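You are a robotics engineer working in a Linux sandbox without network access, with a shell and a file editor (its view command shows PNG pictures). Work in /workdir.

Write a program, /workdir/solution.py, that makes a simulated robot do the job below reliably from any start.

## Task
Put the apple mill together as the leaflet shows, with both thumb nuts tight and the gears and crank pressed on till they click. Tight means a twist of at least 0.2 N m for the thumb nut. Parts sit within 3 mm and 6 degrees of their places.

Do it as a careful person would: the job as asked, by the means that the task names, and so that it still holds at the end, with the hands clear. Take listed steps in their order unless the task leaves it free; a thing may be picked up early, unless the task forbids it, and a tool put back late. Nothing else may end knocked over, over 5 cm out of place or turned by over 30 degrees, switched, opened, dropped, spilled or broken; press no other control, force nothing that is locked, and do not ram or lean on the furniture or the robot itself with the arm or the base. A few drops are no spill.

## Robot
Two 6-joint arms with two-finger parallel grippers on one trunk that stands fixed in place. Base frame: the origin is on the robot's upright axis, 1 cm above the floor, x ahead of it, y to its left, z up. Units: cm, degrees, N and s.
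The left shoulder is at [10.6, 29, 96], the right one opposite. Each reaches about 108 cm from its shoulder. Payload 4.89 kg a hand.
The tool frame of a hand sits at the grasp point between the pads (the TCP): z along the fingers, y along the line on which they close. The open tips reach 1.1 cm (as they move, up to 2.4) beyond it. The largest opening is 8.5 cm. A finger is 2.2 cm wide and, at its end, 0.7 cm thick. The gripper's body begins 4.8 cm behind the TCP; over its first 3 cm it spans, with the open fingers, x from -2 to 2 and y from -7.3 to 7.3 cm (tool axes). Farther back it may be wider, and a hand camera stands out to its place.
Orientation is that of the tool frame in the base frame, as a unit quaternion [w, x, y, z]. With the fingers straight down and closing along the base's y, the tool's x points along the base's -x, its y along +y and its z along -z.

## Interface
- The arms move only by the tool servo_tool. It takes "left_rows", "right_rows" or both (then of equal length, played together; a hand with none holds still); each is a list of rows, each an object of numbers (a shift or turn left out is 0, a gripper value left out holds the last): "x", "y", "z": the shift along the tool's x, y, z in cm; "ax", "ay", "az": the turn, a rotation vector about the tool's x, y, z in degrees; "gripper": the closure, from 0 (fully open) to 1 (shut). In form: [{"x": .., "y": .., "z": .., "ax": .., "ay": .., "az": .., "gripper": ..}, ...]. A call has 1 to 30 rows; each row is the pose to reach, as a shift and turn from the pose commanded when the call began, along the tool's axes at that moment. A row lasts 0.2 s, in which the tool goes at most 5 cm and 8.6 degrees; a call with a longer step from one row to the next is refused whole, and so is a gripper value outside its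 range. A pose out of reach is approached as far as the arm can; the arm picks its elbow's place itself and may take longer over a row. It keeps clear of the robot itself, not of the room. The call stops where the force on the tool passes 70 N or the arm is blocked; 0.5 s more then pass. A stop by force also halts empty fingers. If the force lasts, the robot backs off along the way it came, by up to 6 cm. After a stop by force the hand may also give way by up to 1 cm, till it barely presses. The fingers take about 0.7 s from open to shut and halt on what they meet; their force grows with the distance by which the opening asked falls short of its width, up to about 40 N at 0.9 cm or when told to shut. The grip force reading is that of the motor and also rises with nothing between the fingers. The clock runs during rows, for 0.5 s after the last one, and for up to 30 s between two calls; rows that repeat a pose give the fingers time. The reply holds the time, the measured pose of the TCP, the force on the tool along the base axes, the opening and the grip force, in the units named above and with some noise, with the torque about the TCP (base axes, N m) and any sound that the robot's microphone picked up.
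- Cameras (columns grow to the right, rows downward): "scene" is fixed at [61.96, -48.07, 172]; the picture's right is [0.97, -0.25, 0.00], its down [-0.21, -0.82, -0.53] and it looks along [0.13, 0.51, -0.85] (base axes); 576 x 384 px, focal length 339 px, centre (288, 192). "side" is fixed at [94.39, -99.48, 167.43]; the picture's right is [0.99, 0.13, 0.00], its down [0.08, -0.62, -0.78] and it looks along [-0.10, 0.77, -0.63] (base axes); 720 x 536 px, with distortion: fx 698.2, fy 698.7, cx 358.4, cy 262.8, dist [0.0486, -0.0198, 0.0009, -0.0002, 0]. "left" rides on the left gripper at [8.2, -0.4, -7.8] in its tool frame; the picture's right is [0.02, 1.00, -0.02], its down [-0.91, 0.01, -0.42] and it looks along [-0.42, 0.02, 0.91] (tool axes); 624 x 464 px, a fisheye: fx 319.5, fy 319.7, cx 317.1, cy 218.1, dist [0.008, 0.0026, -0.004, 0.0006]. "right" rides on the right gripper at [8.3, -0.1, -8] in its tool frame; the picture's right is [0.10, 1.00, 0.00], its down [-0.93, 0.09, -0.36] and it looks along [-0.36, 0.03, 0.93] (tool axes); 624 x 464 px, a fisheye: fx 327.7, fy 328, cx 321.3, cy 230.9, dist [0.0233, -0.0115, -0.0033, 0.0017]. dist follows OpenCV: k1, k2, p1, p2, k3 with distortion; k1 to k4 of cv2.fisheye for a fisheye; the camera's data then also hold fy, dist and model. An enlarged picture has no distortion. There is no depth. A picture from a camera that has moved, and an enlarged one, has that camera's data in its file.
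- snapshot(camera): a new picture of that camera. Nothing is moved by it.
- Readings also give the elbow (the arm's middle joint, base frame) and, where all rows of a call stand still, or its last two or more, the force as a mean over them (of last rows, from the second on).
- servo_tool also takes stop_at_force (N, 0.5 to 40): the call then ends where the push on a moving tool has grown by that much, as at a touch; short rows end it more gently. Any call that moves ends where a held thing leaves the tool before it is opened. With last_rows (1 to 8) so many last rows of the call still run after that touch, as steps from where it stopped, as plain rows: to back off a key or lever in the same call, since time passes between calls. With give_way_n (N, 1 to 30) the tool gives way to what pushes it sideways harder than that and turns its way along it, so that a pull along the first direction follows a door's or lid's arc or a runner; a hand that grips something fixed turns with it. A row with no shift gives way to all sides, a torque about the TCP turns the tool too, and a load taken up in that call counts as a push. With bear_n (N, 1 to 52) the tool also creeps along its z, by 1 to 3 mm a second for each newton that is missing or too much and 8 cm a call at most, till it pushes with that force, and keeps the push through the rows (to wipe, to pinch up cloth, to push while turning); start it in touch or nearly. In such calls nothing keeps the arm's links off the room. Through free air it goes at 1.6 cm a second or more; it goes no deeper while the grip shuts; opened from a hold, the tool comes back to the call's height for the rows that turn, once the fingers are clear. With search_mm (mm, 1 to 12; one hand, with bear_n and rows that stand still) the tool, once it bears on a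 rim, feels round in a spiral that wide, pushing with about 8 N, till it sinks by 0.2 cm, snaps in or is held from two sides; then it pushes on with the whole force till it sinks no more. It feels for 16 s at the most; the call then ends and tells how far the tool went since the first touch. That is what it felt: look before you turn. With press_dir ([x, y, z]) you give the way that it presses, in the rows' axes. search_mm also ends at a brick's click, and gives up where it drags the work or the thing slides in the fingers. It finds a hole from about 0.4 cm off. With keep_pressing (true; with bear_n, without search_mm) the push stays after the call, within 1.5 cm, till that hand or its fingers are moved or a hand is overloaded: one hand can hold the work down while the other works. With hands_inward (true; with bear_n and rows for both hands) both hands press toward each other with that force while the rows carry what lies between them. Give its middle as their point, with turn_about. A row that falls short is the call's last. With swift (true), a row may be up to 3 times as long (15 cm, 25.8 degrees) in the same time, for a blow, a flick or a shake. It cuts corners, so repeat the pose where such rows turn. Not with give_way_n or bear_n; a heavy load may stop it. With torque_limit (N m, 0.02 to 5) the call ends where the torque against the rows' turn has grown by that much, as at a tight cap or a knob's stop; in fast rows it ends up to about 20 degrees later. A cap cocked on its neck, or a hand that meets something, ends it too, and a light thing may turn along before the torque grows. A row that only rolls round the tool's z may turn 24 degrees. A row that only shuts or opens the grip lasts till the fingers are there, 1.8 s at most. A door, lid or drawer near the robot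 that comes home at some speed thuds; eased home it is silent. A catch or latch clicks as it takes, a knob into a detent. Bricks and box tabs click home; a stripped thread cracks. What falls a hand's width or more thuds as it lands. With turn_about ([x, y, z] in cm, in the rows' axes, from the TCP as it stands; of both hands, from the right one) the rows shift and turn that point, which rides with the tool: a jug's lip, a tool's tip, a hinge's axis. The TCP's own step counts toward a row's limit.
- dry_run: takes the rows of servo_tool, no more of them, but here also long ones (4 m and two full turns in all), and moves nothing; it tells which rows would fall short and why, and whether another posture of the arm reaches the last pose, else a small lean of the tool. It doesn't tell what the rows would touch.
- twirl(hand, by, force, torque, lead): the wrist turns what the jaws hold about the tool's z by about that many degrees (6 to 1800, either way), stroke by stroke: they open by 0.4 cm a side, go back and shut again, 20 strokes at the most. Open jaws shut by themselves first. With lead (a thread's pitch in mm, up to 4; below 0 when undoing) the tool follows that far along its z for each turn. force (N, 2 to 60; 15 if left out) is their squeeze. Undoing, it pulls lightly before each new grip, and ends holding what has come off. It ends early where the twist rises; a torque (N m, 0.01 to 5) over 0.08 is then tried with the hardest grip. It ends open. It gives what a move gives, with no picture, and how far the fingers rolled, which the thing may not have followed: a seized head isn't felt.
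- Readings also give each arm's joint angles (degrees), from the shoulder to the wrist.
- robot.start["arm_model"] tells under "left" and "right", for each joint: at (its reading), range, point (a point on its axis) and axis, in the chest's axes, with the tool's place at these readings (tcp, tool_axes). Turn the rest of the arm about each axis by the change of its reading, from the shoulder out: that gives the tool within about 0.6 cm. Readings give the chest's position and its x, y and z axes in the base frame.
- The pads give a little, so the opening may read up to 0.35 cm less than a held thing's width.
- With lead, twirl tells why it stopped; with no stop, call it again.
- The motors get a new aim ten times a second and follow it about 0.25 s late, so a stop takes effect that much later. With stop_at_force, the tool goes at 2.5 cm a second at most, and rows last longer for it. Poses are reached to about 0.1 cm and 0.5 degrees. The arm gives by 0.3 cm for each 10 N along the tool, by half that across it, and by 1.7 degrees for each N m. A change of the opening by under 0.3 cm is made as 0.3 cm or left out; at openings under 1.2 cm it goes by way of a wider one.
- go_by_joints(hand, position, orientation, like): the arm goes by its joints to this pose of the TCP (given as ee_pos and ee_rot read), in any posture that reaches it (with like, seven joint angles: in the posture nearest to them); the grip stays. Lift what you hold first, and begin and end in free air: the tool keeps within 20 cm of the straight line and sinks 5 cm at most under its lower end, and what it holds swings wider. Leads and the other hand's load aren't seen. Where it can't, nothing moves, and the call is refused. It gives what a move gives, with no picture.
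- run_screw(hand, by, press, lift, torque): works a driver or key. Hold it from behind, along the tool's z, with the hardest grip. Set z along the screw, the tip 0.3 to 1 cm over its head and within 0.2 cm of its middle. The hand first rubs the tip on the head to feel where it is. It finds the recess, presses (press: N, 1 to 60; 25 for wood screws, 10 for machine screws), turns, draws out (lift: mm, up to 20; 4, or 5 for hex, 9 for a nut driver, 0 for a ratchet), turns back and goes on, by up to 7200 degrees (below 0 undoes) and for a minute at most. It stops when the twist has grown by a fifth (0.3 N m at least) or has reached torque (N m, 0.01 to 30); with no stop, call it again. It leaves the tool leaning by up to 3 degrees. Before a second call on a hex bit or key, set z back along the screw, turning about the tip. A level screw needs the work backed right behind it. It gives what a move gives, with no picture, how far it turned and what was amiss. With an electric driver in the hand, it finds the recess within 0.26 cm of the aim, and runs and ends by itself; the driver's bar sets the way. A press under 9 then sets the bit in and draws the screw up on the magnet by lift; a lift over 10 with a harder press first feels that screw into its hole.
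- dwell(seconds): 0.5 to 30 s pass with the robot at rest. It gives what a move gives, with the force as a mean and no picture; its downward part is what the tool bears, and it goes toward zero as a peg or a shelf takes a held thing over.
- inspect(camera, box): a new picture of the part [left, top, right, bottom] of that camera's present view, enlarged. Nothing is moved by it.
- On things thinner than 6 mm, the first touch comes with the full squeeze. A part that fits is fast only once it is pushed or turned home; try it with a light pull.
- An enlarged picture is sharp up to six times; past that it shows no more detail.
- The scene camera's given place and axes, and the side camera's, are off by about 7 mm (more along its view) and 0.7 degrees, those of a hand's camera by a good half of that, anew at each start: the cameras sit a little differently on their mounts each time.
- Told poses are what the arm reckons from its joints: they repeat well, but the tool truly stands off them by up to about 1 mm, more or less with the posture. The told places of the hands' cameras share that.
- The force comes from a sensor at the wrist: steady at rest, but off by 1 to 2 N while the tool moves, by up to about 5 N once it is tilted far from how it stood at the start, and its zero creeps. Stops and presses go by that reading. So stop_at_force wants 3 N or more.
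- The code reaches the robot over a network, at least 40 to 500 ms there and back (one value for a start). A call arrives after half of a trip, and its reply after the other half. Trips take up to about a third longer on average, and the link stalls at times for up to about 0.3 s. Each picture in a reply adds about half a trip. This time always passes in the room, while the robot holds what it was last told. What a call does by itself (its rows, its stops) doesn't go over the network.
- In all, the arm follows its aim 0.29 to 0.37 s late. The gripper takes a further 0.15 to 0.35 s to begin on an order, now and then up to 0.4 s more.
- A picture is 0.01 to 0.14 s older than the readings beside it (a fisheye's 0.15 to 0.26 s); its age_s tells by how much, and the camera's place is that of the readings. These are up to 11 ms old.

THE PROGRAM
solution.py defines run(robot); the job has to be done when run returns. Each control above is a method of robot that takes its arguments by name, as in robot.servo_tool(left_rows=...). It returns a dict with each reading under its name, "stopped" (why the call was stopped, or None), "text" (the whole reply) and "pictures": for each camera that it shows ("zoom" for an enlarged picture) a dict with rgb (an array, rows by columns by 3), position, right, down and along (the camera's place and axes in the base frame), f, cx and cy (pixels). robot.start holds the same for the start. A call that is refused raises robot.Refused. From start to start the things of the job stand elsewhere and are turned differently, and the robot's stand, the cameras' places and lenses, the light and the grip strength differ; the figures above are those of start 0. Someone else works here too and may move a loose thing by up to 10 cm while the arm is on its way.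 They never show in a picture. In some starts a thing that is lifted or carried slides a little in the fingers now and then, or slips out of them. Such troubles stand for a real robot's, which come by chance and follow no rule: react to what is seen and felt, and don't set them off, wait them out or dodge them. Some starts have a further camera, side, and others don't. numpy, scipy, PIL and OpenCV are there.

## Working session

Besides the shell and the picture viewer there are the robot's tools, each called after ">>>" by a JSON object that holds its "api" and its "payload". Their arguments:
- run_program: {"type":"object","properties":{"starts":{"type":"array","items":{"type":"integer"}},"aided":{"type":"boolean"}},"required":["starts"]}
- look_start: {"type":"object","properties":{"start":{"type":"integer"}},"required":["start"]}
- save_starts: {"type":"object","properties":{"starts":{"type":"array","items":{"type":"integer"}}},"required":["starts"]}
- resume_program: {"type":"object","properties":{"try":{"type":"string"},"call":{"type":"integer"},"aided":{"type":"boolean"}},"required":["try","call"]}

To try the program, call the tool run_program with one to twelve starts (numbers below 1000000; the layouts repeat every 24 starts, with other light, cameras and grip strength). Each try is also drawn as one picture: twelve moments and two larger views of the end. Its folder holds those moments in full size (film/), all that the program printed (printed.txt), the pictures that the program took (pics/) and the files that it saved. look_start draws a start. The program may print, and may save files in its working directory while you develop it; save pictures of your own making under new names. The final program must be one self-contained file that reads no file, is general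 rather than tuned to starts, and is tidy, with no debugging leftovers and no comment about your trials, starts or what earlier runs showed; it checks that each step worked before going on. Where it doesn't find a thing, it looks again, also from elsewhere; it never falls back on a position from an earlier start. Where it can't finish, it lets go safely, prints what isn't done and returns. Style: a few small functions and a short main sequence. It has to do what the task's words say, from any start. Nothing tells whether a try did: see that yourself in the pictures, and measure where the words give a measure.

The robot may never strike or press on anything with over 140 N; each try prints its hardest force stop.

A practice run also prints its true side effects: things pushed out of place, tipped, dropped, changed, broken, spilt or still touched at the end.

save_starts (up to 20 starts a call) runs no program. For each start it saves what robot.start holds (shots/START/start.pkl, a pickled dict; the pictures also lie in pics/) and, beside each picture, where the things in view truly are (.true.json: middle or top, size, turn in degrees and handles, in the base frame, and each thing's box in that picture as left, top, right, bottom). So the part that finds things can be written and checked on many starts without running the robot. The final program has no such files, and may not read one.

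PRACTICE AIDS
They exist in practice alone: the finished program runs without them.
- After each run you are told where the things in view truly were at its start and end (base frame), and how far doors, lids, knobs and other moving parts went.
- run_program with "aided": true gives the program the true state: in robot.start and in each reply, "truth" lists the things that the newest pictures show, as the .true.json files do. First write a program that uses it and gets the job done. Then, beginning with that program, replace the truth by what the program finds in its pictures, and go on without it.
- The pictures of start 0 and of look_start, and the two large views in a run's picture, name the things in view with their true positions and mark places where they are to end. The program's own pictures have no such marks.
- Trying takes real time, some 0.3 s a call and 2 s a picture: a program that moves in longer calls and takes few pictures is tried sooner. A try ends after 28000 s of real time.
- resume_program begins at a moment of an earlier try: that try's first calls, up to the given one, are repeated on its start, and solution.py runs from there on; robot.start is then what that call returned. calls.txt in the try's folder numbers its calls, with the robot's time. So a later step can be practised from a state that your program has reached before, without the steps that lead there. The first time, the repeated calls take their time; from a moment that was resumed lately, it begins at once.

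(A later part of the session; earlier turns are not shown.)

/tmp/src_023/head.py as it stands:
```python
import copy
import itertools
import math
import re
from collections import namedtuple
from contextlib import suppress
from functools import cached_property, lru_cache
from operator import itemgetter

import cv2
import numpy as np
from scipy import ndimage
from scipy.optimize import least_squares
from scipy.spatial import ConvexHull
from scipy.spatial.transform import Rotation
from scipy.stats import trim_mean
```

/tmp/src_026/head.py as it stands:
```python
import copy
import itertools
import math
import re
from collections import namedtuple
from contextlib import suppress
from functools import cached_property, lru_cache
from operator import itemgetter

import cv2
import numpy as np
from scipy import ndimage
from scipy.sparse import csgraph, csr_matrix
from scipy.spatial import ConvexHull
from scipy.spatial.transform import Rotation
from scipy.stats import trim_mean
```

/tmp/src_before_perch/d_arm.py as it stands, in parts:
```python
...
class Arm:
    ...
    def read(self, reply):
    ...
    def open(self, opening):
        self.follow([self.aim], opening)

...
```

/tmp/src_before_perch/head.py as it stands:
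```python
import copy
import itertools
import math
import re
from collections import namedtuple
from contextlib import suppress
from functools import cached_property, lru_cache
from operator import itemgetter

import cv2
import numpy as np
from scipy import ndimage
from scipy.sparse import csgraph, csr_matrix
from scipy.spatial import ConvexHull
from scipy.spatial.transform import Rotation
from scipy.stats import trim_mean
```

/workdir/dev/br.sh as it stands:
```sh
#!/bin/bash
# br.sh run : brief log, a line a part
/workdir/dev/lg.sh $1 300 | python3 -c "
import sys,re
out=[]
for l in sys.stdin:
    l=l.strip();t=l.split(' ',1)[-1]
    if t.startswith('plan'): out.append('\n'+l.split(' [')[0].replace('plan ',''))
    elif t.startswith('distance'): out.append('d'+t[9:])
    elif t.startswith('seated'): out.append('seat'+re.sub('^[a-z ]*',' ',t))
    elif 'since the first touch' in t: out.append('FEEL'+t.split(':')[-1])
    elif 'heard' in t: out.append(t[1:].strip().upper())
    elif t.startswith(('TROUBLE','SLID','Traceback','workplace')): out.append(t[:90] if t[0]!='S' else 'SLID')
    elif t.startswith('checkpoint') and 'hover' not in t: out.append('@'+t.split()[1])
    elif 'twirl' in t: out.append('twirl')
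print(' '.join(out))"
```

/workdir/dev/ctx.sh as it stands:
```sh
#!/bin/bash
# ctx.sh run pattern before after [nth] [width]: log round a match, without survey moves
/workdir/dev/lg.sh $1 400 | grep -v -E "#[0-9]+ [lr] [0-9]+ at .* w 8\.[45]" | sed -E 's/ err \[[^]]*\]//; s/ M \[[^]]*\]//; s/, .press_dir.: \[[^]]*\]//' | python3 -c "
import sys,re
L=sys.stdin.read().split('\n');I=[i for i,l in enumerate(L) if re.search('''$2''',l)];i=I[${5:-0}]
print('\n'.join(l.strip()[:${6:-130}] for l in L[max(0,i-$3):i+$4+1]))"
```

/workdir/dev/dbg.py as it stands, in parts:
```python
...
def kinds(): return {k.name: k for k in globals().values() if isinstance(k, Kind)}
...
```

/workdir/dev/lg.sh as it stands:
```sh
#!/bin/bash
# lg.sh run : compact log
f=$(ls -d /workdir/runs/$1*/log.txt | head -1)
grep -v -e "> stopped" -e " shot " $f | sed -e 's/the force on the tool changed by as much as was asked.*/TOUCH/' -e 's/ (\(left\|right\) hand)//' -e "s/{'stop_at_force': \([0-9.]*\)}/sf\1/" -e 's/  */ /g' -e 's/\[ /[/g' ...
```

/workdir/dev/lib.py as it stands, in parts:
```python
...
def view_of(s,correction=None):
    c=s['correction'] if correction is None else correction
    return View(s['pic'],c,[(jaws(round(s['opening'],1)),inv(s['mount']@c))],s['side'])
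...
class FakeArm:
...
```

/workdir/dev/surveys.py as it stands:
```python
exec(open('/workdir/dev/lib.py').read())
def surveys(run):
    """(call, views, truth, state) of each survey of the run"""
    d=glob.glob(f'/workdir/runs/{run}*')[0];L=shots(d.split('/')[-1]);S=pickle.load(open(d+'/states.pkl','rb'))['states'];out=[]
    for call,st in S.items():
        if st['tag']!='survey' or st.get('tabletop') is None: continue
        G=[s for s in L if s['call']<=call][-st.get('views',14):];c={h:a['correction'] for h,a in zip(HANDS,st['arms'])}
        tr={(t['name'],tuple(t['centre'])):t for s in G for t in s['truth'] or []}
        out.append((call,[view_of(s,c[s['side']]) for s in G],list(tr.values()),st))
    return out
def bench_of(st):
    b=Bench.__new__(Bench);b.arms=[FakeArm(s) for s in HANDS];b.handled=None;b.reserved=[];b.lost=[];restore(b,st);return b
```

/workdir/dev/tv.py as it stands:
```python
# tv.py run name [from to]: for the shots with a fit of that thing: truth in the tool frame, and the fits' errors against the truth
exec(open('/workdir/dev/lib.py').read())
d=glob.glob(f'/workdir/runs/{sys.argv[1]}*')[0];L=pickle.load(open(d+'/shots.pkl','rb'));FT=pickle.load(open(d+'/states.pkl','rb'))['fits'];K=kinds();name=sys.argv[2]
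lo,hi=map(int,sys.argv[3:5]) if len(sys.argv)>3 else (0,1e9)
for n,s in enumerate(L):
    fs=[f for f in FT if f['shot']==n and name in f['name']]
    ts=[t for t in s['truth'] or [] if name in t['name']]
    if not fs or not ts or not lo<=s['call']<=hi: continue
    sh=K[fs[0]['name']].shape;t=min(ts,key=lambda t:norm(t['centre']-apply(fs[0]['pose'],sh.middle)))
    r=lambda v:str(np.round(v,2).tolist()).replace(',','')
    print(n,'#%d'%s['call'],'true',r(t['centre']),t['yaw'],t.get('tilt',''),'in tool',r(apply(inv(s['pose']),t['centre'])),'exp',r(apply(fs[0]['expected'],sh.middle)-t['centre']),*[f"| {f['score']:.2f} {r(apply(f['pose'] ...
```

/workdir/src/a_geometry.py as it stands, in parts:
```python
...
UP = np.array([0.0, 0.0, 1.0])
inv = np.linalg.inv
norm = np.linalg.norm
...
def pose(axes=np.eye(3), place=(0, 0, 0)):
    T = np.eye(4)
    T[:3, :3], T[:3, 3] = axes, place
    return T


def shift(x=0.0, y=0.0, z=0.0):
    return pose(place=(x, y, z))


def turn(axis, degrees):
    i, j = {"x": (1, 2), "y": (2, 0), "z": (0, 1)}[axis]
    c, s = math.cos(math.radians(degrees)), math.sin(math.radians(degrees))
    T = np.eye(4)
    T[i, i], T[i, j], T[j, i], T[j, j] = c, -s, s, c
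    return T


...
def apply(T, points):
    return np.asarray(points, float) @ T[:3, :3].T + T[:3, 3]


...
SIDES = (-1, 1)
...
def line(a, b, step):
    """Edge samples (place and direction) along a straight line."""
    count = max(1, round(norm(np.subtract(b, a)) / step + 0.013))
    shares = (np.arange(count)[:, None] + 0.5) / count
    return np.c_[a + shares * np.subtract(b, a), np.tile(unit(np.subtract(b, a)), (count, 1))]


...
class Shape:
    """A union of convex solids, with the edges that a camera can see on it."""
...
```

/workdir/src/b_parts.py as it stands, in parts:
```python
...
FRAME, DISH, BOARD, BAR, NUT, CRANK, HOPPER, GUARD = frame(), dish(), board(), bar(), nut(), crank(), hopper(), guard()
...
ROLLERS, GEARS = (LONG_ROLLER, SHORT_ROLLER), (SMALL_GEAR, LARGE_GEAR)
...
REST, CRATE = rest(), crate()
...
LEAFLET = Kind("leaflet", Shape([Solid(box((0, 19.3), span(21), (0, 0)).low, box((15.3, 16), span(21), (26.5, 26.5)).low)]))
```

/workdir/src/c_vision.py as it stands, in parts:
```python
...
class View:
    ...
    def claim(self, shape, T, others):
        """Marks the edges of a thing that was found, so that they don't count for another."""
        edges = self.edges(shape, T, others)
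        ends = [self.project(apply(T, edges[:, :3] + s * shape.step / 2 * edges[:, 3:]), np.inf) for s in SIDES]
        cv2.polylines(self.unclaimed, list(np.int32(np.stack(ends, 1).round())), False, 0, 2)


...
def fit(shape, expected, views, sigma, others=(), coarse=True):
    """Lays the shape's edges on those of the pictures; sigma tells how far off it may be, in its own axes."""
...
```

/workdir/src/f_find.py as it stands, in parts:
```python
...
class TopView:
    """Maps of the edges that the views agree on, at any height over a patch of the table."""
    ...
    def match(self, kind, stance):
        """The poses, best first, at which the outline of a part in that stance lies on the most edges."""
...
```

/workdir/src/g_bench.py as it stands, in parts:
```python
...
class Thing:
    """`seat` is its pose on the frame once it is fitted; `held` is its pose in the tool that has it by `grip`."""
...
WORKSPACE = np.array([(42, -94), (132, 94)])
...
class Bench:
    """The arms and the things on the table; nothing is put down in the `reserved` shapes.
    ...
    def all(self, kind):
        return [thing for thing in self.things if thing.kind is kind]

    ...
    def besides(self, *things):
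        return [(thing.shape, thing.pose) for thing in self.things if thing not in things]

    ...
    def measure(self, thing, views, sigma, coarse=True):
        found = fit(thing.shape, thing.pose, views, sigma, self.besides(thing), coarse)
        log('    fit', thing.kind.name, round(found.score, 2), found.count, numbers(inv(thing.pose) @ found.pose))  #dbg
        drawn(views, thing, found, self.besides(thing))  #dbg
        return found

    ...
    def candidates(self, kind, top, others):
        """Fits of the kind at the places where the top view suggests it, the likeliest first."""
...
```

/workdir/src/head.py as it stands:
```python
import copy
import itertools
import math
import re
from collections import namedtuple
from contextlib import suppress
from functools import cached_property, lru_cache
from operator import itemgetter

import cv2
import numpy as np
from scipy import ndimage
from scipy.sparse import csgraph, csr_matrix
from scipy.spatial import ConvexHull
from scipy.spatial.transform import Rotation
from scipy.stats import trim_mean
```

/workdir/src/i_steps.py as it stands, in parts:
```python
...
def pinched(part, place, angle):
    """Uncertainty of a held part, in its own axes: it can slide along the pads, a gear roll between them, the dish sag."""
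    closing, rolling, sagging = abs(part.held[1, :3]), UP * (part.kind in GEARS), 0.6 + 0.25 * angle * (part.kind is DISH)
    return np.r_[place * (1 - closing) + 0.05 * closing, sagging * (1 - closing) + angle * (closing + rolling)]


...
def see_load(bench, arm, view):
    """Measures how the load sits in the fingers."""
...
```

```bash
cd /workdir && cat /tmp/ft.txt | cut -c1-200; dev/br.sh 036_start122 | cut -c1-600; dev/ctx.sh 036_start122 "plan scraper" 0 75 1 170
```

```text
030_start56 34 38 s (0.47, 'large gear') []
030_start57 34 35 s (0.51, 'large gear') []
030_start57 322 35 s (0.5, 'apple crate') []
030_start57 388 46 s (0.45, 'roller') ['no roller rest']
030_start57 534 132 s (0.51, 'large gear') []
030_start59 34 82 s (0.53, 'apple crate') []
030_start59 277 30 s (0.54, 'apple crate') []
030_start74 34 33 s (0.53, 'pulp dish') []
030_start77 34 42 s (0.48, 'pulp dish') []
030_start77 102 37 s (0.46, 'large gear') []
030_start77 425 18 s (0.59, 'apple crate') ['hopper [ 85.1 -63.4  79.3] up [0.  1.  0.2] 0.71 tilt 78']
030_start78 34 36 s (0.48, 'large gear') []
030_start78 413 19 s (0.53, 'apple crate') []
033_start58 34 36 s (0.53, 'apple crate') []
033_start72 34 35 s (0.51, 'pulp dish') []
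033_start72 284 26 s (0.56, 'apple crate') []
033_start72 470 12 s (0.58, 'apple crate') []
033_start73 34 39 s (0.52, 'pulp dish') []
033_start75 34 35 s (0.48, 'large gear') []
033_start75 76 36 s (0.5, 'large gear') ['MISSED pulp dish [72.8, 25.2, 76.8] 0']
033_start75 122 36 s (0.37, 'pulp dish') ['FALSE pulp dish [85.1  3.3 75.4] up [-0.  0.  1.] 0.37 tilt []', 'MISSED pulp dish [72.8, 25.2, 76.8] 0', 'MISSED long roller [85.0, 1.3, 77.1] 90']
033_start75 152 41 s (0.34, 'pulp dish') ['FALSE pulp dish [83.1  8.4 75.4] up [0. 0. 1.] 0.34 tilt []', 'MISSED pulp dish [72.8, 25.2, 76.8] 0', 'MISSED short roller [82.5, 10.0, 77.1] 90']
033_start75 182 41 s (0.52, 'large gear') ['MISSED pulp dish [72.8, 25.2, 76.8] 0']
033_start75 231 37 s (0.36, 'pulp dish') ['FALSE pulp dish [85.1  3.3 75.4] up [-0.  0.  1.] 0.36 tilt []', 'MISSED pulp dish [72.8, 25.2, 76.8] 0', 'MISSED long roller [85.0, 1.3, 77.1] 90']
033_start75 277 39 s (0.34, 'pulp dish') ['FALSE pulp dish [83.1  8.3 75.4] up [0. 0. 1.] 0.34 tilt []', 'MISSED pulp dish [72.8, 25.2, 76.8] 0', 'MISSED short roller [82.5, 10.0, 77.1] 90']
033_start75 307 38 s (0.5, 'large gear') ['MISSED pulp dish [72.8, 25.2, 76.8] 0']
033_start76 34 38 s (0.48, 'large gear') []
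033_start76 112 37 s (0.49, 'large gear') []
033_start76 197 30 s (0.47, 'large gear') []
033_start76 272 31 s (0.47, 'large gear') []
033_start79 34 35 s (0.51, 'pulp dish') ['no apple crate']
033_start79 99 34 s (0.52, 'large gear') ['no apple crate']
@34 
264 thumb nut left .2 direct 
310 frame left .5 direct 
335 pulp dish right .2 direct d.04 d.06 seat .6 [. .07 -.04 -.5 .1 -.08] @76 
379 short roller right .1 direct d.03 d.02 seat .55 [.04 .05 -.01 .85 .06 .] @91 
412 long roller right 3.3 direct d-.01 d.02 seat .65 [-.05 .01 .02 .59 -.01 -.13] @106 
445 scraper board left 6.2 direct d4.53 FEEL [-.28, -.11, -1.25] d3.35 FEEL [-.37, .23, -.81] d2.88 SLID d2.75 d2.67 d2.74 d2.74 d2.72 d2.75 d2.55 d2.73 d2.75 d2.67 d2.77 d2.59 d2.72 d2.79 d2.51 d2.78 d2.72 d2.62 d2.78 d2.49 d2.73 d2.69 TROUBLE the scraper board doesn't go into its place @244 TROUBLE there is no way to move the scraper board @276 TROUBLE there is no way to move the scraper board @308 TROUBLE there is no way to move the scraper board @340 TROUBLE there is no way to move the scraper board @372 TROUBLE there is no way to move the scraper board @404 TROUBLE there is no way to moveTraceback (most recent call last):
  File "<string>", line 3, in <module>
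    L=sys.stdin.read().split('\n');I=[i for i,l in enumerate(L) if re.search('''plan scraper''',l)];i=I[1]
                                                                                                      ~^^^
IndexError: list index out of range
```

```bash
cd /workdir && dev/ctx.sh 036_start122 "plan scraper" 0 70 0 200
```

```text
445 plan scraper board left 6.2 direct [85.45 -16.41 82.13] tool z [.69 -.34 -.64] [. -.77 -.64]
450 #107 r 24 at [40. -67.96 112.99] F [.2 .6 .4] w 6.08
453 #108 l 20 at [67.41 30.76 89.07] F [-1.8 . 1.4] w 2.55
455 fit scraper board .75 147 [-.06 -.08 0 . -.02 -.17]
456 #110 l 3 at [70.11 29.55 86.5] F [-1.3 .3 1.5] w 2.55
458 #111 l 12 sf6 at [73.57 27.82 83.37] F [-1.6 .1 2.1] w 2.55
460 #112 l 1 at [73.56 27.83 83.37] F [-2.2 .3 1.8] w 1.01
462 #113 l 7 sf16 at [73.58 27.82 86.29] F [-2.2 -.1 .5] w 1.01
468 #114 l 19 at [85.38 -15.33 98.4] F [-2.2 -.8 1.4] w 1.01
470 fit scraper board .49 82 [-.03 .01 . -.04 -.21 0]
470 fit scraper board .57 81 [-.04 -.24 -.25 -2.96 -.15 .1]
470 fit frame .63 182 [.06 .06 -.05 -.04 . .08]
473 #116 l 7 sf6 at [85.38 -15.37 95.84] F [-2.6 -.2 3.8] w 1.01
474 fit scraper board .58 82 [-.04 .02 . -.16 -.24 .08]
474 fit scraper board .69 80 [-.05 .2 -.41 .1 -.19 .19]
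474 fit frame .59 158 [.01 .03 -.01 -.01 .03 .07]
474 hover off [-.04 -.01 .04 .32 .11 -.1]
474 checkpoint 117 hover scraper board
477 #118 l 26 sf6 at [85.4 -15.35 95.79] F [-2.3 -.9 2.9] w 1.01 stopped in row 4: TOUCH
477 distance 4.53
505 #119 l 3 {'bear_n': 8, 'search_mm': 3} at [85.16 -15.39 94.52] err F [2.6 3.4 7.4] w 1.01
505 > the left tool went since the first touch: [-.28, -.11, -1.25]
507 #120 l 2 at [85.15 -15.39 94.51] F [2.6 3.6 7.4] w 1.01
508 fit scraper board .5 82 [-.05 -.02 -.02 .14 -.24 .24]
508 fit scraper board .56 84 [-.07 .56 -.41 3.83 -.18 .08]
508 fit frame .69 133 [-.05 .01 0 .09 -.02 -.19]
508 distance 3.35
517 #122 l 27 sf10 at [84.91 -15.61 97.81] F [-2.3 -1.1 1.3] w 1.01
518 fit scraper board .36 82 [-.03 0 -.02 .12 .13 -.29]
518 fit scraper board .49 82 [-.07 .24 .11 -1.32 .07 -.01]
518 fit frame .65 155 [.06 .04 . -.01 -.02 .16]
521 #124 l 6 sf6 at [85.36 -15.41 95.73] F [-2.5 -1. 1.5] w 1.01
522 fit scraper board .48 82 [-.08 -.02 -.02 .22 .31 .13]
522 fit scraper board .5 82 [-.08 .36 .06 -.68 .21 .05]
522 fit frame .67 155 [0 . -.01 -.02 .04 .1]
522 hover off [.1 -.01 -.03 -.11 -.63 -.15]
524 #126 l 2 sf6 at [85.36 -15.41 95.73] F [-2.3 -.9 1.6] w 1.01
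525 fit scraper board .37 82 [-.05 . -.02 .16 .18 .26]
525 fit scraper board .51 82 [-.07 .42 -.35 3.34 -.29 -.03]
525 fit frame .64 159 [. -.01 . 0 .02 .06]
525 hover off [.02 -.03 -.02 -.23 -.15 -.2]
525 checkpoint 127 hover scraper board
528 #128 l 25 sf6 at [85.4 -15.43 94.95] F [-2.6 -.4 3.2] w 1.01 stopped in row 8: TOUCH
557 #129 l 3 {'bear_n': 8, 'search_mm': 3} at [84.98 -15.16 94.12] err F [-2.2 4.2 9.1] w 1.01
557 > the left tool went since the first touch: [-.37, .23, -.81]
559 #130 l 2 at [84.96 -15.17 94.12] F [-3.2 3.9 9.] w 1.01
560 fit scraper board .33 78 [0 0 0 .13 -.08 .15]
560 fit scraper board .42 78 [0 .35 -.08 5.14 -.11 .17]
560 fit frame .68 148 [-.05 -.01 . .1 -.04 -.3]
560 distance 2.88
569 #132 l 30 sf10 at [84.97 -15.41 97.89] F [-2. -1.1 .9] w 1.01
571 fit scraper board .28 82 [0 0 -.02 -.01 -.06 -.08]
571 fit scraper board .38 83 [-.01 .34 .43 .07 . -.21]
571 fit frame .65 172 [.04 .02 0 -.02 0 .03]
573 #134 l 6 sf6 at [85.35 -15.34 95.73] F [-2.6 -.9 1.8] w 1.01
574 fit scraper board .38 82 [0 .02 -.01 -.03 -.01 .07]
574 fit scraper board .51 81 [-.02 .46 -.11 5.57 -.43 .01]
574 SLID [-.03 .01 -.51 .88 -.09 .11]
574 fit frame .65 159 [.02 .02 -.01 -.02 .01 .14]
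574 hover off [-.03 -.09 -.52 .71 -.11 .03]
576 #136 l 3 sf6 at [85.32 -15.6 96.24] F [-2.1 -.5 1.3] w 1.01
577 fit scraper board .46 78 [-.01 0 . 0 .01 .08]
577 fit scraper board .51 74 [-.02 -.24 -.3 3.51 .03 .07]
577 fit frame .67 170 [.01 -.01 .01 0 .04 .12]
577 hover off [.02 .05 -.04 .03 -.33 -.06]
577 checkpoint 137 hover scraper board
581 #138 l 25 sf6 at [85.3 -15.49 94.54] F [-1.9 -.3 3.2] w 1.01 stopped in row 12: TOUCH
581 distance 2.75
583 #139 l 3 at [85.29 -15.63 94.7] F [-2.1 -.9 .9] w 1.01
584 #140 l 3 sf5 at [85.23 -15.41 94.76] F [-1.9 -.8 1.2] w 1.01
587 #141 l 18 sf6 at [85.25 -15.39 94.46] F [-2. -1. 2.] w 1.01 stopped in row 5: TOUCH
```

```bash
cd /workdir && cat dev/see.py; grep -n "shot" runs/036_start122/log.txt | awk '$2>=450 && $2<=760' | head -20; python3 dev/tv.py 036_start122 "scraper board" 108 220 | head -40; dev/lg.sh 036_start122 200 | grep -n -A40 "TROUBLE the scraper" | head -30
```

```text
# see.py run shot[:zoom]... : overlays of the fits made on those shots
exec(open('/workdir/dev/lib.py').read())
run=glob.glob(f'/workdir/runs/{sys.argv[1]}*')[0].split('/')[-1];L=shots(run);FT=pickle.load(open(f'/workdir/runs/{run}/states.pkl','rb'))['fits'];K=kinds();ims=[]
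for a in sys.argv[2:]:
    raw=a.endswith('r');a=a.rstrip('r');n,k=(a.split(':')+['1'])[:2];n=int(n);k=float(k);v=view_of(L[n]);fs={f['name']:f for f in FT if f['shot']==n}
    items=[(K[f['name']].shape,f['pose']) for f in fs.values()]
    im=draw(v,[] if raw else items,k=k)
    if k>1:
        small=min(items,key=lambda i:i[0].radius) if items else None
        c=v.project(apply(small[1],small[0].middle[None]))[0] if small else v.project(apply(L[n]['pose'],np.array([[0,0,2.]])))[0]
        x,y=np.clip(c*k-(312,232),0,np.array(im.shape[1::-1])-(624,464)).astype(int);im=im[y:y+464,x:x+624].copy()
    cv2.putText(im,str(n),(5,18),0,.6,(255,255,0),2);ims.append(im)
sheet(ims,min(len(ims),2 if len(ims)<5 else 3),sc=1 if len(ims)<5 else .8)
209:  455   #109 l shot 36
216:  470   #115 l shot 37
221:  474   #117 l shot 38
233:  508   #121 l shot 39
239:  518   #123 l shot 40
244:  522   #125 l shot 41
250:  525   #127 l shot 42
261:  560   #131 l shot 43
267:  571   #133 l shot 44
272:  574   #135 l shot 45
279:  577   #137 l shot 46
392:  708   #202 l shot 47
402:  722   #207 l shot 48
409:  727   #211 l shot 49
414:  736   #215 r shot 50
416:  741   #217 r shot 51
418:  745   #219 r shot 52
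420:  750   #221 r shot 53
422:  753   #223 r shot 54
424:  756   #225 r shot 55
36 #109 true [74.7 27.2 78.5] -117.0 0 in tool [2.88 0.03 13.0] exp [-0.08 0.08 0.0] | 0.75 [-0.12 0.17 0.0]
37 #115 true [85.4 -16.7 93.1] -180.0 0 in tool [3.18 0.01 4.43] exp [-0.01 0.23 0.41] | 0.49 [0.04 0.22 0.42] | 0.57 [0.04 0.25 0.16]
38 #117 true [85.4 -16.7 90.6] -180.0 1 in tool [3.13 -0.0 4.38] exp [-0.0 0.22 0.34] | 0.58 [0.05 0.19 0.35] | 0.69 [0.06 0.03 -0.07]
39 #121 true [85.2 -17.6 89.5] -180.0 13 in tool [2.8 -0.06 4.68] exp [0.06 0.68 0.23] | 0.50 [0.12 0.71 0.21] | 0.56 [0.15 0.38 -0.16]
40 #123 true [84.9 -17.8 92.8] 180.0 13 in tool [2.8 -0.02 4.69] exp [0.02 0.7 0.24] | 0.36 [0.04 0.71 0.21] | 0.49 [0.08 0.36 0.37]
41 #125 true [85.3 -17.2 90.6] -180.0 9 in tool [2.78 -0.01 4.67] exp [0.01 0.67 0.27] | 0.48 [0.06 0.71 0.25] | 0.50 [0.08 0.26 0.33]
42 #127 true [85.4 -17.2 90.6] -180.0 8 in tool [2.77 0.05 4.69] exp [-0.05 0.69 0.27] | 0.37 [-0.02 0.7 0.26] | 0.51 [0.04 0.53 -0.09]
43 #131 true [85.1 -17.5 89.1] -178.0 17 in tool [2.46 -0.08 4.95] exp [0.02 1.1 0.17] | 0.33 [0.03 1.11 0.17] | 0.42 [0.03 1.13 0.07]
44 #133 true [85.1 -17.7 92.9] -178.0 17 in tool [2.43 -0.06 4.94] exp [-0.0 1.11 0.16] | 0.28 [0.0 1.11 0.14] | 0.38 [0.01 0.78 0.59]
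45 #135 true [85.3 -17.6 90.7] 180.0 16 in tool [2.41 -0.06 4.96] exp [0.06 1.14 0.17] | 0.38 [0.06 1.11 0.16] | 0.51 [0.1 1.1 0.04]
46 #137 true [85.3 -17.7 91.1] 180.0 15 in tool [2.51 -0.01 4.96] exp [0.04 1.14 -0.25] | 0.46 [0.05 1.14 -0.24] | 0.51 [0.05 1.64 -0.55]
47 #202 true [85.2 -17.7 89.4] -180.0 16 in tool [2.38 0.01 4.96] exp [0.01 1.22 -0.35] | 0.46 [0.04 1.24 -0.33] | 0.48 [0.04 1.14 -0.03]
48 #207 true [96.4 -10.2 81.8] -160.0 16 in tool [2.38 0.0 4.95] exp [-0.37 1.15 -0.35] | 0.33 [-0.37 1.17 -0.34] | 0.38 [-0.31 0.96 0.02]
49 #211 true [96.9 -11.6 78.5] -160.0 0 in tool [2.61 -0.03 16.1] exp [-0.9 2.6 -0.09] | 0.53 [-0.95 2.76 -0.1]
324: 717 TROUBLE the scraper board doesn't go into its place 
325- 720 #206 l 10 at [95.64 -8.15 86.86] err [-.08 0 .01 .16 -.07 .43] F [-2.5 -.9 1.9] M [.35 -.13 .32] w 1.01 
326- 722 fit scraper board .33 78 [-.01 0 .02 .15 -.03 .2]
327- 722 fit scraper board .38 81 [-.01 -.05 .38 -3.29 .07 .13]
328- 724 #208 l 6 sf6 at [95.64 -8.17 85.15] err [-.61 -.01 -.43 .04 -.04 .39] F [-1.9 -1.3 3.5] M [.37 -.07 .31] w 1.01 stopped in row 6: TOUCH
329- 725 #209 l 1 at [95.65 -8.17 85.16] err [-.01 .01 0 0 0 0] F [-2.4 -.9 2.8] M [.34 -.11 .33] w 1.76 
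330- 726 #210 l 5 at [93.32 -1.75 91.] err [.03 .03 .01 0 0 0] F [-2.3 -1.3 2.3] M [.32 -.12 .31] w 1.76 
331- 727 fit scraper board .53 156 [-.01 -.17 -.02 . .03 -.29]
332- 731 #212 l 30 at [43. 68.29 112.96] err [-.18 . .16 .11 -.18 .18] F [.7 -.6 1.2] M [.08 .11 .02] w 1.76 
333- 732 #213 l 4 at [40.08 68.03 112.92] err [-.08 -.04 .08 -.04 .11 .23] F [.2 -.3 1.7] M [.03 .03 .01] w 1.76 
334- 735 #214 r 15 at [73.1 -33.99 109.96] err [.02 .1 .02 -.26 -.15 -.05] F [-.1 .1 1.4] M [-.12 -.07 -.03] w 8.48 
335- 738 #216 r 12 at [70.93 -76.07 110.19] err [-.02 -.07 -.2 -.34 -.05 .12] F [.2 .8 1.] M [-.17 .03 .0] w 8.51 
336- 744 #218 r 16 at [59.02 -63.99 109.96] err [-.01 -.01 .04 .27 -.01 .09] F [.5 -.4 .7] M [-.04 .07 .04] w 8.48 
337- 748 #220 r 18 at [62.98 -47.95 109.97] err [-.05 -.02 .04 .25 -.07 .16] F [-.8 .4 1.] M [-.03 -.15 -.02] w 8.48 
338- 752 #222 r 10 at [73.05 -49.94 109.9] err [-.1 -.07 .05 -.05 -.05 -.11] F [-.7 .9 .5] M [-.04 -.07 .05] w 8.48 
339- 755 #224 r 12 at [67.01 -9.99 109.88] err [-.06 .02 .1 -.11 .29 .02] F [1.1 .5 .2] M [-.04 .18 -.06] w 8.48 
340- 759 #226 r 15 at [60.99 -24.03 109.99] err [.01 -.03 .02 -.08 .18 .04] F [.5 1.2 .3] M [-.13 .11 -.04] w 8.48 
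341- 763 #228 r 18 at [85.44 -16.85 109.91] err [-.01 -.03 .04 .14 -.1 -.35] F [1.5 .6 -.6] M [-.14 .18 .01] w 8.48 
342- 768 #230 r 27 at [39.9 -67.9 112.96] err [.14 0 .04 .04 .11 .03] F [-.1 .6 .6] M [-.1 -.01 -.01] w 8.48 
343- 771 #231 l 15 at [72.94 33.92 110.07] err [.08 .09 -.02 .01 .09 -.06] F [-1.2 -.8 2.1] M [.19 -.22 .08] w 8.51 
344- 775 #233 l 12 at [71.11 76.11 109.99] err [-.11 -.11 -.02 .2 .19 .35] F [-.9 -.7 1.5] M [.15 -.14 .03] w 8.51 
345- 780 #235 l 16 at [59. 63.96 110.07] err [-.01 -.07 -.04 .1 -.01 .] F [-.6 -.2 2.4] M [.15 -.04 .06] w 8.51 
346- 784 #237 l 18 at [63.03 47.97 110.01] err [-.01 .04 -.02 -.28 .04 -.06] F [-.2 -.2 1.9] M [.02 -.13 .0] w 8.51 
347- 787 #239 l 10 at [73.04 49.93 110.] err [-.06 .04 -.04 -.07 -.06 -.09] F [1.4 . 1.8] M [-.14 .12 .09] w 8.51 
348- 790 #241 l 12 at [67.05 9.98 110.08] err [.01 .07 -.07 .35 .06 0] F [1.2 .1 1.4] M [-.1 .23 .06] w 8.51 
349- 794 #243 l 15 at [61.04 24.03 110.] err [-.04 .02 .02 -.01 -.07 .04] F [1.2 -.3 1.] M [-.01 .16 .05] w 8.51 
350- 796 fit frame .71 2435 [.03 -.12 .09 -.16 -.07 -.07]
351- 796 fit hopper .72 1403 [.02 . -.03 -.01 0 0]
352- 796 fit finger guard .87 556 [-.01 -.01 0 -.02 .02 .02]
353- 796 fit roller rest .72 1365 [.07 . .03 -.01 0 -.07]
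```

```bash
cd /workdir && python3 dev/see.py 036_start122 36:1.5 37:1.5 38:1.5 39:1.5
```

```text
(no output)
```

View /tmp/m.png

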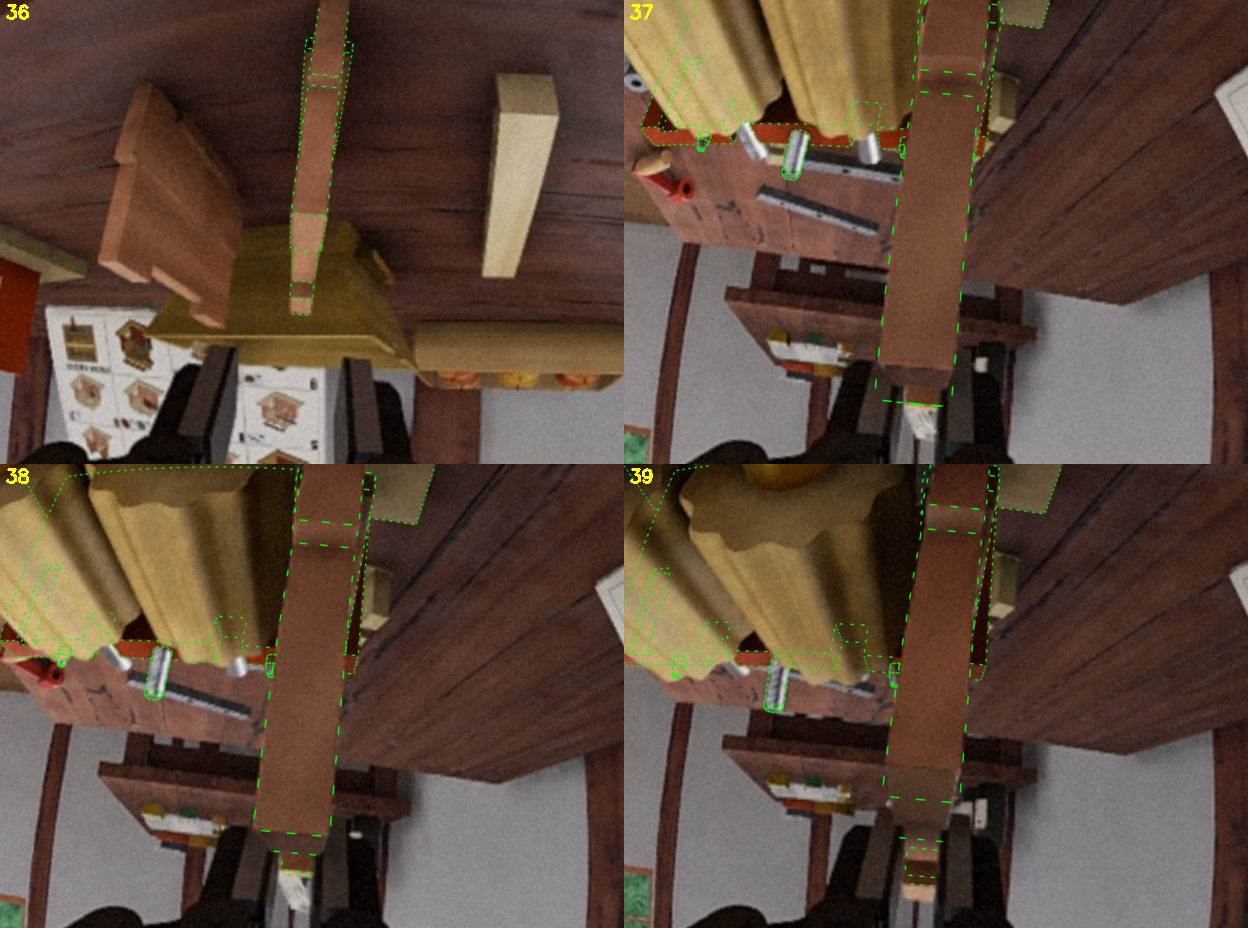

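```bash
cd /workdir && for r in $(ls runs | grep -E '^0(2[0-9]|3[0-9])_start'); do [ -f runs/$r/log.txt ] && dev/br.sh $r 2>/dev/null | grep -E "^[0-9]+ scraper board .* direct .*d[-.0-9]" | sed "s/^[0-9]* scraper board/$r/; s/ seat .*//" | cut -c1-170; done > /tmp/boards.txt; wc -l < /tmp/boards.txt; grep -c FEEL /tmp/boards.txt; grep -E "FEEL|SLID" /tmp/boards.txt; awk '{print int($3)}' /tmp/boards.txt | sort -n | uniq -c | tr '\n' ';'; cat dev/inhand2.py
```

```text
76
16
022_start10 right 1.2 direct SLID d-.07 d-.04
023_start2 left 1.2 direct d4.0 FEEL [-.13, .16, -.03] d-.02
023_start4 left 1.2 direct d3.95 FEEL [.31, .22, -.02] d-.06
026_start5 left 1.3 direct d3.93 FEEL [.01, .01, -.02] d.02
026_start5 right 1.8 direct SLID d-.03 d.0
029_start1 left 1.2 direct SLID d.03 d.02
030_start59 left 1.2 direct d1.7 FEEL [-.29, -.1, -.02] d1.71 FEEL [.14, -.22, -.02] d1.69 SLID d5.15 d5.17 d5.21 d5.23 d5.14 d5.19 d5.23 d5.18 d5.18 d1.07 d1.07 d1.08 d1
033_start79 left 2.0 direct d3.93 FEEL [-.09, .01, -.03] SLID d.16
034_start99 left 1.1 direct d.68 FEEL [-.16, -.14, .0] SLID d-.13
034_start99 left 1.2 direct SLID d-.12 d-.11
035_start105 left 1.2 direct d7.05 FEEL [-.73, .37, -1.21] d5.83 SLID FEEL [-.36, .11, -.53] d4.15 d4.81 d5.13 d5.19 d5.14 d5.11 d5.14 d5.09 d5.19 d5.08 d5.12 d5.2 d4.95 
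035_start105 left 1.5 direct d5.75 FEEL [-.74, .32, -1.57] d4.18 FEEL [-.39, .47, -.59] d4.8 d5.43 d5.71 d5.77 d5.63 d5.72 d5.82 d5.65 d5.78 d5.66 d5.72 d5.8 d5.53 d5.77 
035_start105 left 1.5 direct d5.68 FEEL [-.66, .32, -1.48] d4.16 FEEL [-.52, .31, -1.63] d4.18 d5.76 d5.96 d5.92 d5.8 d5.93 d5.75 d5.79 d6.0 d5.73 d5.86 d5.86 d5.64 d6.05
035_start105 left 1.5 direct d5.7 FEEL [-.97, .48, -1.54] d4.17 FEEL [-.75, .43, -1.62] d3.73 d5.46 d5.63 d5.89 d5.7 d5.84 d5.83 d5.77 d5.8 d5.65 d5.79 d5.8 d5.73 d5.76 d
035_start105 left 1.5 direct SLID d5.68 FEEL [-.68, .43, -1.95] d3.79 FEEL [-.35, 1.08, -.78] d4.04 d5.19 d4.63 d4.63 d4.6 d4.59 d4.66 d4.77 d4.7 d4.73 d4.65 d4.71 d4.75 
035_start105 left 1.5 direct d5.55 FEEL [.1, -.35, -.05] d5.5 FEEL [.07, -.16, -.1] d5.48 d6.0 d6.1 d6.13 d6.16 d5.83 d5.95 d6.24 d5.98 d6.2 d5.66 d5.67 d6.21 d5.64 d6.1 
035_start106 right 1.2 direct d2.47 FEEL [-.3, -.06, -.02] d2.43 FEEL [.08, -.02, -.1] SLID d2.47 d2.48 d2.52 d2.49 d2.5 d2.49 d2.5 d2.51 d2.49 d2.49 d2.5 d2.49 d2.51 d2.
035_start82 right 1.2 direct SLID d-.11 d-.14
036_start122 left 6.2 direct d4.53 FEEL [-.28, -.11, -1.25] d3.35 FEEL [-.37, .23, -.81] d2.88 SLID d2.75 d2.67 d2.74 d2.74 d2.72 d2.75 d2.55 d2.73 d2.75 d2.67 d2.77 d2.5
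036_start124 left 1.2 direct SLID d-.28 d-.21
036_start125 left 1.2 direct d.43 FEEL [-.01, -.09, -.01] d.42
036_start125 right 1.8 direct d.38 FEEL [.1, -.04, -.03] d.36
     68 1;      4 2;      1 4;      3 6;exec(open('/workdir/dev/lib.py').read())
K=kinds();CASES=[]
for d in sorted(sum((glob.glob(f'/workdir/runs/{a}*') for a in sys.argv[1:]),[])):
    L=pickle.load(open(d+'/shots.pkl','rb'));S=pickle.load(open(d+'/states.pkl','rb'));FT=S['fits']
    for i,(a,b) in enumerate(zip(FT,FT[1:])):
        s=L[a['shot']]
        if a['shot']!=b['shot'] or a['name']!=b['name'] or not np.allclose(a['expected'],b['expected']): continue
        sh=K[a['name']].shape;m=lambda T:apply(T,sh.middle)
        if norm(m(a['expected'])-s['pose'][:3,3])>7.5 or a['name']=='frame': continue
        ts=[t for t in s['truth'] or [] if a['name'] in t['name']]
        if not ts: continue
        t=min(ts,key=lambda t:norm(t['centre']-m(a['expected'])));c=np.array(t['centre'])
        if norm(c-m(a['expected']))>4: continue
        st=S['states'][max(k for k in S['states'] if k<=s['call'])]
        fr=[f['pose'] for f in FT[:i+3] if f['name']=='frame' and f['score']>.45];F=fr[-1] if fr else [x[1] for x in st['things'] if x[0]=='frame'][0]
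        others=[('frame',F)]+[(x[0],F@x[2]) for x in st['things'] if x[2] is not None]
        CASES.append(dict(run=d.split('/')[-1],n=a['shot'],shot=s,name=a['name'],expected=a['expected'],centre=c,tilt=t.get('tilt'),others=others))
pickle.dump(CASES,open('/tmp/cases.pkl','wb'));last=None;print(len(CASES))
for c in CASES:
    e=c['centre']-apply(c['expected'],K[c['name']].shape.middle)
    if norm(e)>.3 and last!=(c['run'],c['name'],c['n']-1): print(c['run'],c['n'],c['name'],e,'tool',e@c['shot']['pose'][:3,:3],c['tilt'])
    if norm(e)>.3: last=(c['run'],c['name'],c['n'])
```

```bash
cd /workdir && python3 dev/inhand2.py 022 023 024 025 026 027 028 029 030 033 034 035 036 > /tmp/ih.txt; head -1 /tmp/ih.txt; grep board /tmp/ih.txt | cut -c1-150; cat dev/inhand.py
```

```text
1947
022_start10 56 scraper board [-0.03  0.01 -0.45] tool [ 0.09 -0.03  0.44] 1
026_start5 46 scraper board [ 0.02 -0.02 -0.35] tool [ 0.13 -0.03  0.33] 1
029_start1 59 scraper board [-0.02 -0.05 -0.34] tool [0.05 0.   0.34] 0
030_start59 39 scraper board [ 0.01 -0.1  -1.76] tool [ 0.08 -0.06  1.76] 0
034_start99 35 scraper board [-0.07  0.03 -0.74] tool [ 0.04 -0.06  0.74] 0
035_start105 163 scraper board [-0.31 -0.49  0.13] tool [-0.58  0.01 -0.13] 20
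035_start105 291 scraper board [-0.08 -0.03 -0.43] tool [ 0.01 -0.06  0.43] 1
035_start105 304 scraper board [-0.12  0.14 -0.24] tool [ 0.09 -0.18  0.23] 3
035_start105 324 scraper board [-0.06  0.19 -0.42] tool [0.29 0.2  0.3 ] 2
036_start122 37 scraper board [ 0.01 -0.23 -0.41] tool [0.17 0.01 0.44] 0
036_start124 45 scraper board [ 0.   -0.05 -0.6 ] tool [ 0.04 -0.03  0.6 ] 0
036_start125 76 scraper board [-0.08  0.01 -0.43] tool [0.07 0.05 0.43] 93
036_start125 82 scraper board [ 0.06  0.05 -0.48] tool [0.07 0.03 0.48] 0
036_start125 87 scraper board [-0.03  0.01 -0.41] tool [0.15 0.03 0.38] 0
exec(open('/workdir/dev/lib.py').read())
import collections
K=kinds();R=collections.defaultdict(list)
for d in sorted(sum((glob.glob(f'/workdir/runs/{a}*') for a in sys.argv[1:]),[])):
    L=pickle.load(open(d+'/shots.pkl','rb'));FT=pickle.load(open(d+'/states.pkl','rb'))['fits']
    cnt=[int(m[1]) for l in open(d+'/log.txt') for m in [re.match(r'\s*\d+\s+fit [a-z ]+ [\d.]+ (\d+)',l)] if m]
    for i,(a,b) in enumerate(zip(FT,FT[1:])):
        s=L[a['shot']]
        if a['shot']!=b['shot'] or a['name']!=b['name'] or not np.allclose(a['expected'],b['expected']): continue
        sh=K[a['name']].shape;m=lambda T:apply(T,sh.middle)
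        if norm(m(a['expected'])-s['pose'][:3,3])>7.5 or a['name']=='frame': continue
        ts=[t for t in s['truth'] or [] if a['name'] in t['name']]
        if not ts or cnt[i+1]<=40: continue
        c=np.array(min(ts,key=lambda t:norm(t['centre']-m(a['expected'])))['centre'])
        if norm(c-m(a['expected']))>2: continue
        R[a['name']].append((norm(m(a['expected'])-c),norm(m(a['pose'])-c),norm(m(b['pose'])-c),(b['score']-a['score'])/min(.15,1.8/math.sqrt(cnt[i+1])),cnt[i],a['score']))
for k,v in R.items():
    v=np.array(v);print(f'{k:14}',len(v),'n',int(np.median(v[:,4])),'rms exp/still/slid',np.sqrt((v[:,:3]**2).mean(0)),*[f'| {lo}-{hi}: {w.sum()} {np.sqrt((v[w,:3]**2).mean(0))}' for lo,hi in((.25,.5),(.5,1),(1,9)) for w in [(v[:,3]>lo)&(v[:,3]<=hi)] if w.any()])
```

```bash
cd /workdir && cat > dev/inhand3.py <<'E'
# inhand3.py [kind]: see_load on the recorded cases
exec(open('/workdir/dev/lib.py').read())
import collections
log=lambda *a:0;drawn=lambda *a:0
if os.environ.get('PATCH'): exec(open(os.environ['PATCH']).read())
K=kinds();R=collections.defaultdict(list)
for c in pickle.load(open('/tmp/cases.pkl','rb')):
    if sys.argv[1:] and not any(a in c['name'] for a in sys.argv[1:]): continue
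    s=dict(c['shot']);s['pic']=dict(s['pic'],rgb=cv2.imdecode(s['pic']['rgb'],1));v=view_of(s)
    b=Bench.__new__(Bench);p=Thing(K[c['name']],c['expected']);b.things=[Thing(K[n],T) for n,T in c['others']]+[p]
    a=FakeArm(s['side']);a.pose=s['pose'];a.load=p;p.held=inv(a.pose)@p.pose;e0=norm(apply(p.pose,p.shape.middle)-c['centre'])
    see_load(b,a,v);e=norm(apply(p.pose,p.shape.middle)-c['centre']);tilt=np.degrees(np.arccos(np.clip(p.pose[2,2],-1,1)))
    R[c['name']].append((e0,e))
    if '-v' in os.environ.get('V','') and (e>.25 or e0>.3): print(c['run'],c['n'],round(e0,2),'->',round(e,2),'tilt',c['tilt'],round(tilt))
for k,v in R.items():
    v=np.array(v);g=v[:,0]<.25;print(k,len(v),'still:',g.sum(),'rms',np.sqrt((v[g]**2).mean(0)).round(3),'spoilt',(v[g,1]>.27).sum(),'slid:',(~g).sum(),'mended',(v[~g,1]<.22).sum())
E
export OMP_NUM_THREADS=1 OPENBLAS_NUM_THREADS=1; time python3 dev/inhand3.py board
cat > /tmp/pa.py <<'E'
cross=[line((-0.4,s*y,z),np.array((0.4,s*y,z)),float(os.environ['ST'])) for s in SIDES for y,z in ((6.59,0),(6.59,4.05),(6,4.05),(6,8.65),(3.1,8.65),(3.1,7.82))]
BOARD.shape=Shape(BOARD.shape.solids,cross)
E
(ST=0.12 PATCH=/tmp/pa.py python3 dev/inhand3.py board & ST=0.06 PATCH=/tmp/pa.py python3 dev/inhand3.py board; wait)
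```

```text
scraper board 370 still: 307 rms [0.11 0.11] spoilt 1 slid: 63 mended 15
scraper board 370 still: 307 rms [0.11 0.11] spoilt 1 slid: 63 mended 22
scraper board 370 still: 307 rms [0.11 0.11] spoilt 0 slid: 63 mended 24
real	0m33.920s
user	0m33.357s
sys	0m0.508s
```

```bash
cd /workdir && export OMP_NUM_THREADS=1 OPENBLAS_NUM_THREADS=1; cat > /tmp/pb.py <<'E'
exec(open('/tmp/pa.py').read())
def slides(bench, arm, view):
    part, down = arm.load, arm.pose[:3, 1] * arm.pose[2, 1] - UP
    yield 1.8, bench.measure(part, [view], pinched(part, 0.5, 5))
    if part.kind not in (NUT, *GEARS):
        pads = arm.pose @ shift(z=1.3)
        for doubt, moves in ((0.8, [shift(*down * depth) for depth in np.arange(0.3, 2, 0.25)]), (1.8,[pads @ turn('y',a) @ inv(pads) for a in range(-21,22,3) if a])):
            yield doubt, max((fit(part.shape, T @ part.pose, [view], pinched(part, 0.12, 2.5), bench.besides(part), coarse=False) for T in moves), key=evidence)
E
(V=-v ST=0.08 PATCH=/tmp/pa.py python3 dev/inhand3.py board > /tmp/a.txt & V=-v ST=0.08 PATCH=/tmp/pb.py python3 dev/inhand3.py board > /tmp/b.txt; wait); grep -v 035_start105 /tmp/a.txt | tr '\n' ';' | sed 's/_start/_/g'; echo; diff /tmp/a.txt /tmp/b.txt | grep '^>'
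```

```text
022_10 56 0.45 -> 0.11 tilt 1 1;026_5 46 0.35 -> 0.11 tilt 1 1;029_1 59 0.35 -> 0.14 tilt 0 0;029_1 60 0.41 -> 0.13 tilt 1 1;030_59 39 1.76 -> 0.12 tilt 0 0;030_59 40 1.78 -> 0.11 tilt 0 0;030_59 41 1.78 -> 0.14 tilt 0 1;030_59 42 1.74 -> 0.05 tilt 0 0;030_59 43 1.76 -> 0.11 tilt 0 0;030_59 44 1.76 -> 0.16 tilt 1 0;030_59 45 1.72 -> 0.09 tilt 1 0;030_59 46 1.15 -> 0.33 tilt 0 1;030_59 47 1.14 -> 0.36 tilt 0 1;030_59 48 1.16 -> 1.16 tilt 1 1;030_59 49 1.1 -> 0.09 tilt 1 0;030_59 50 1.2 -> 0.13 tilt 0 0;034_99 35 0.74 -> 0.1 tilt 0 0;034_99 36 0.7 -> 0.05 tilt 1 1;036_122 37 0.48 -> 0.1 tilt 0 0;036_122 38 0.41 -> 0.12 tilt 1 0;036_122 39 0.72 -> 0.72 tilt 13 5;036_122 40 0.74 -> 0.74 tilt 13 4;036_122 41 0.73 -> 0.73 tilt 9 1;036_122 42 0.75 -> 0.75 tilt 8 0;036_122 43 1.11 -> 1.24 tilt 17 2;036_122 44 1.12 -> 1.25 tilt 17 2;036_122 45 1.15 -> 1.29 tilt 16 1;036_122 46 1.16 -> 1.16 tilt 15 0;036_122 47 1.27 -> 1.27 tilt 16 0;036_122 48 1.26 -> 1.26 tilt 16 0;036_124 45 0.6 -> 0.11 tilt 0 1;036_124 46 0.42 -> 0.42 tilt 0 0;036_124 47 0.37 -> 0.05 tilt 0 0;036_125 76 0.43 -> 0.1 tilt 93 93;036_125 82 0.49 -> 0.49 tilt 0 0;036_125 83 0.38 -> 0.38 tilt 0 0;036_125 84 0.39 -> 0.39 tilt 0 0;036_125 87 0.41 -> 0.18 tilt 0 1;036_125 88 0.41 -> 0.41 tilt 0 0;036_125 89 0.46 -> 0.46 tilt 0 0;036_125 90 0.37 -> 0.05 tilt 1 0;scraper board 370 still: 307 rms [0.11 0.11] spoilt 0 slid: 63 mended 24;
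> 035_start105 167 0.53 -> 0.34 tilt 18 22
> 036_start122 46 1.16 -> 0.09 tilt 15 15
> 036_start122 47 1.27 -> 0.11 tilt 16 16
> 036_start122 48 1.26 -> 0.1 tilt 16 16
> scraper board 370 still: 307 rms [0.11 0.11] spoilt 0 slid: 63 mended 27
```

```bash
cd /workdir && export OMP_NUM_THREADS=1 OPENBLAS_NUM_THREADS=1; cat > /tmp/t2.py <<'E'
exec(open('/workdir/dev/surveys.py').read())
log=lambda *a:0
if os.environ.get('PATCH'): exec(open(os.environ['PATCH']).read())
out=[]
for run in sys.argv[1:]:
    call,views,tr,st=surveys(run)[0]
    b=bench_of(st);true=b.all(BOARD);b.things=[t for t in b.things if t.kind in (LEAFLET,FRAME,HOPPER,GUARD,DISH,*ROLLERS,REST)]
    for t,v in itertools.product(b.things,views): v.claim(t.shape,t.pose,b.besides(t))
    top=TopView(views,*WORKSPACE,b.table);ok=lambda T:any(norm((T-t.pose)[:3,3])<.7 and T[2,2]>.9 for t in true)
    M=top.match(BOARD,np.eye(4));C=b.candidates(BOARD,top,b.besides())
    out.append(f"{[k for k,(s,T) in enumerate(M) if ok(T)]}{[round(f.score,2) for f in C if ok(f.pose)][:2]}/{max([round(f.score,2) for f in C if not ok(f.pose)],default=0)}")
print(' '.join(out))
E
R="030_start56 030_start57 030_start59 030_start78 033_start58 033_start79 036_start120 036_start121 036_start122 036_start123 036_start124 036_start125"
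(python3 /tmp/t2.py $R > /tmp/a.txt & ST=0.1 PATCH=/tmp/pa.py python3 /tmp/t2.py $R > /tmp/b.txt; wait); cat /tmp/a.txt /tmp/b.txt
```

```text
[0, 2][0.58, 0.58]/0.39 [0, 1][0.64, 0.64]/0.44 [0, 1][0.72, 0.68]/0.38 [0, 1][0.73, 0.56]/0.44 [0, 1][0.7, 0.66]/0.42 [0, 1][0.74, 0.69]/0.3 [0, 1][0.69, 0.68]/0.37 [0, 1][0.74, 0.71]/0.39 [0, 1][0.72, 0.66]/0.3 [0, 1][0.68, 0.68]/0.39 [0, 1][0.7, 0.63]/0.39 [0, 1][0.67, 0.64]/0.36
[0, 14][0.55]/0.28 [0, 1][0.61, 0.59]/0.44 [0, 1][0.68, 0.69]/0.35 [0, 1][0.64, 0.5]/0.37 [0, 1][0.65, 0.66]/0.39 [0, 1][0.71, 0.68]/0.28 [0, 1][0.67, 0.65]/0.31 [0, 1][0.7, 0.69]/0.34 [0, 1][0.7, 0.66]/0.27 [0, 1][0.66, 0.63]/0.38 [0, 1][0.66, 0.62]/0.33 [0, 1][0.65, 0.62]/0.33
```

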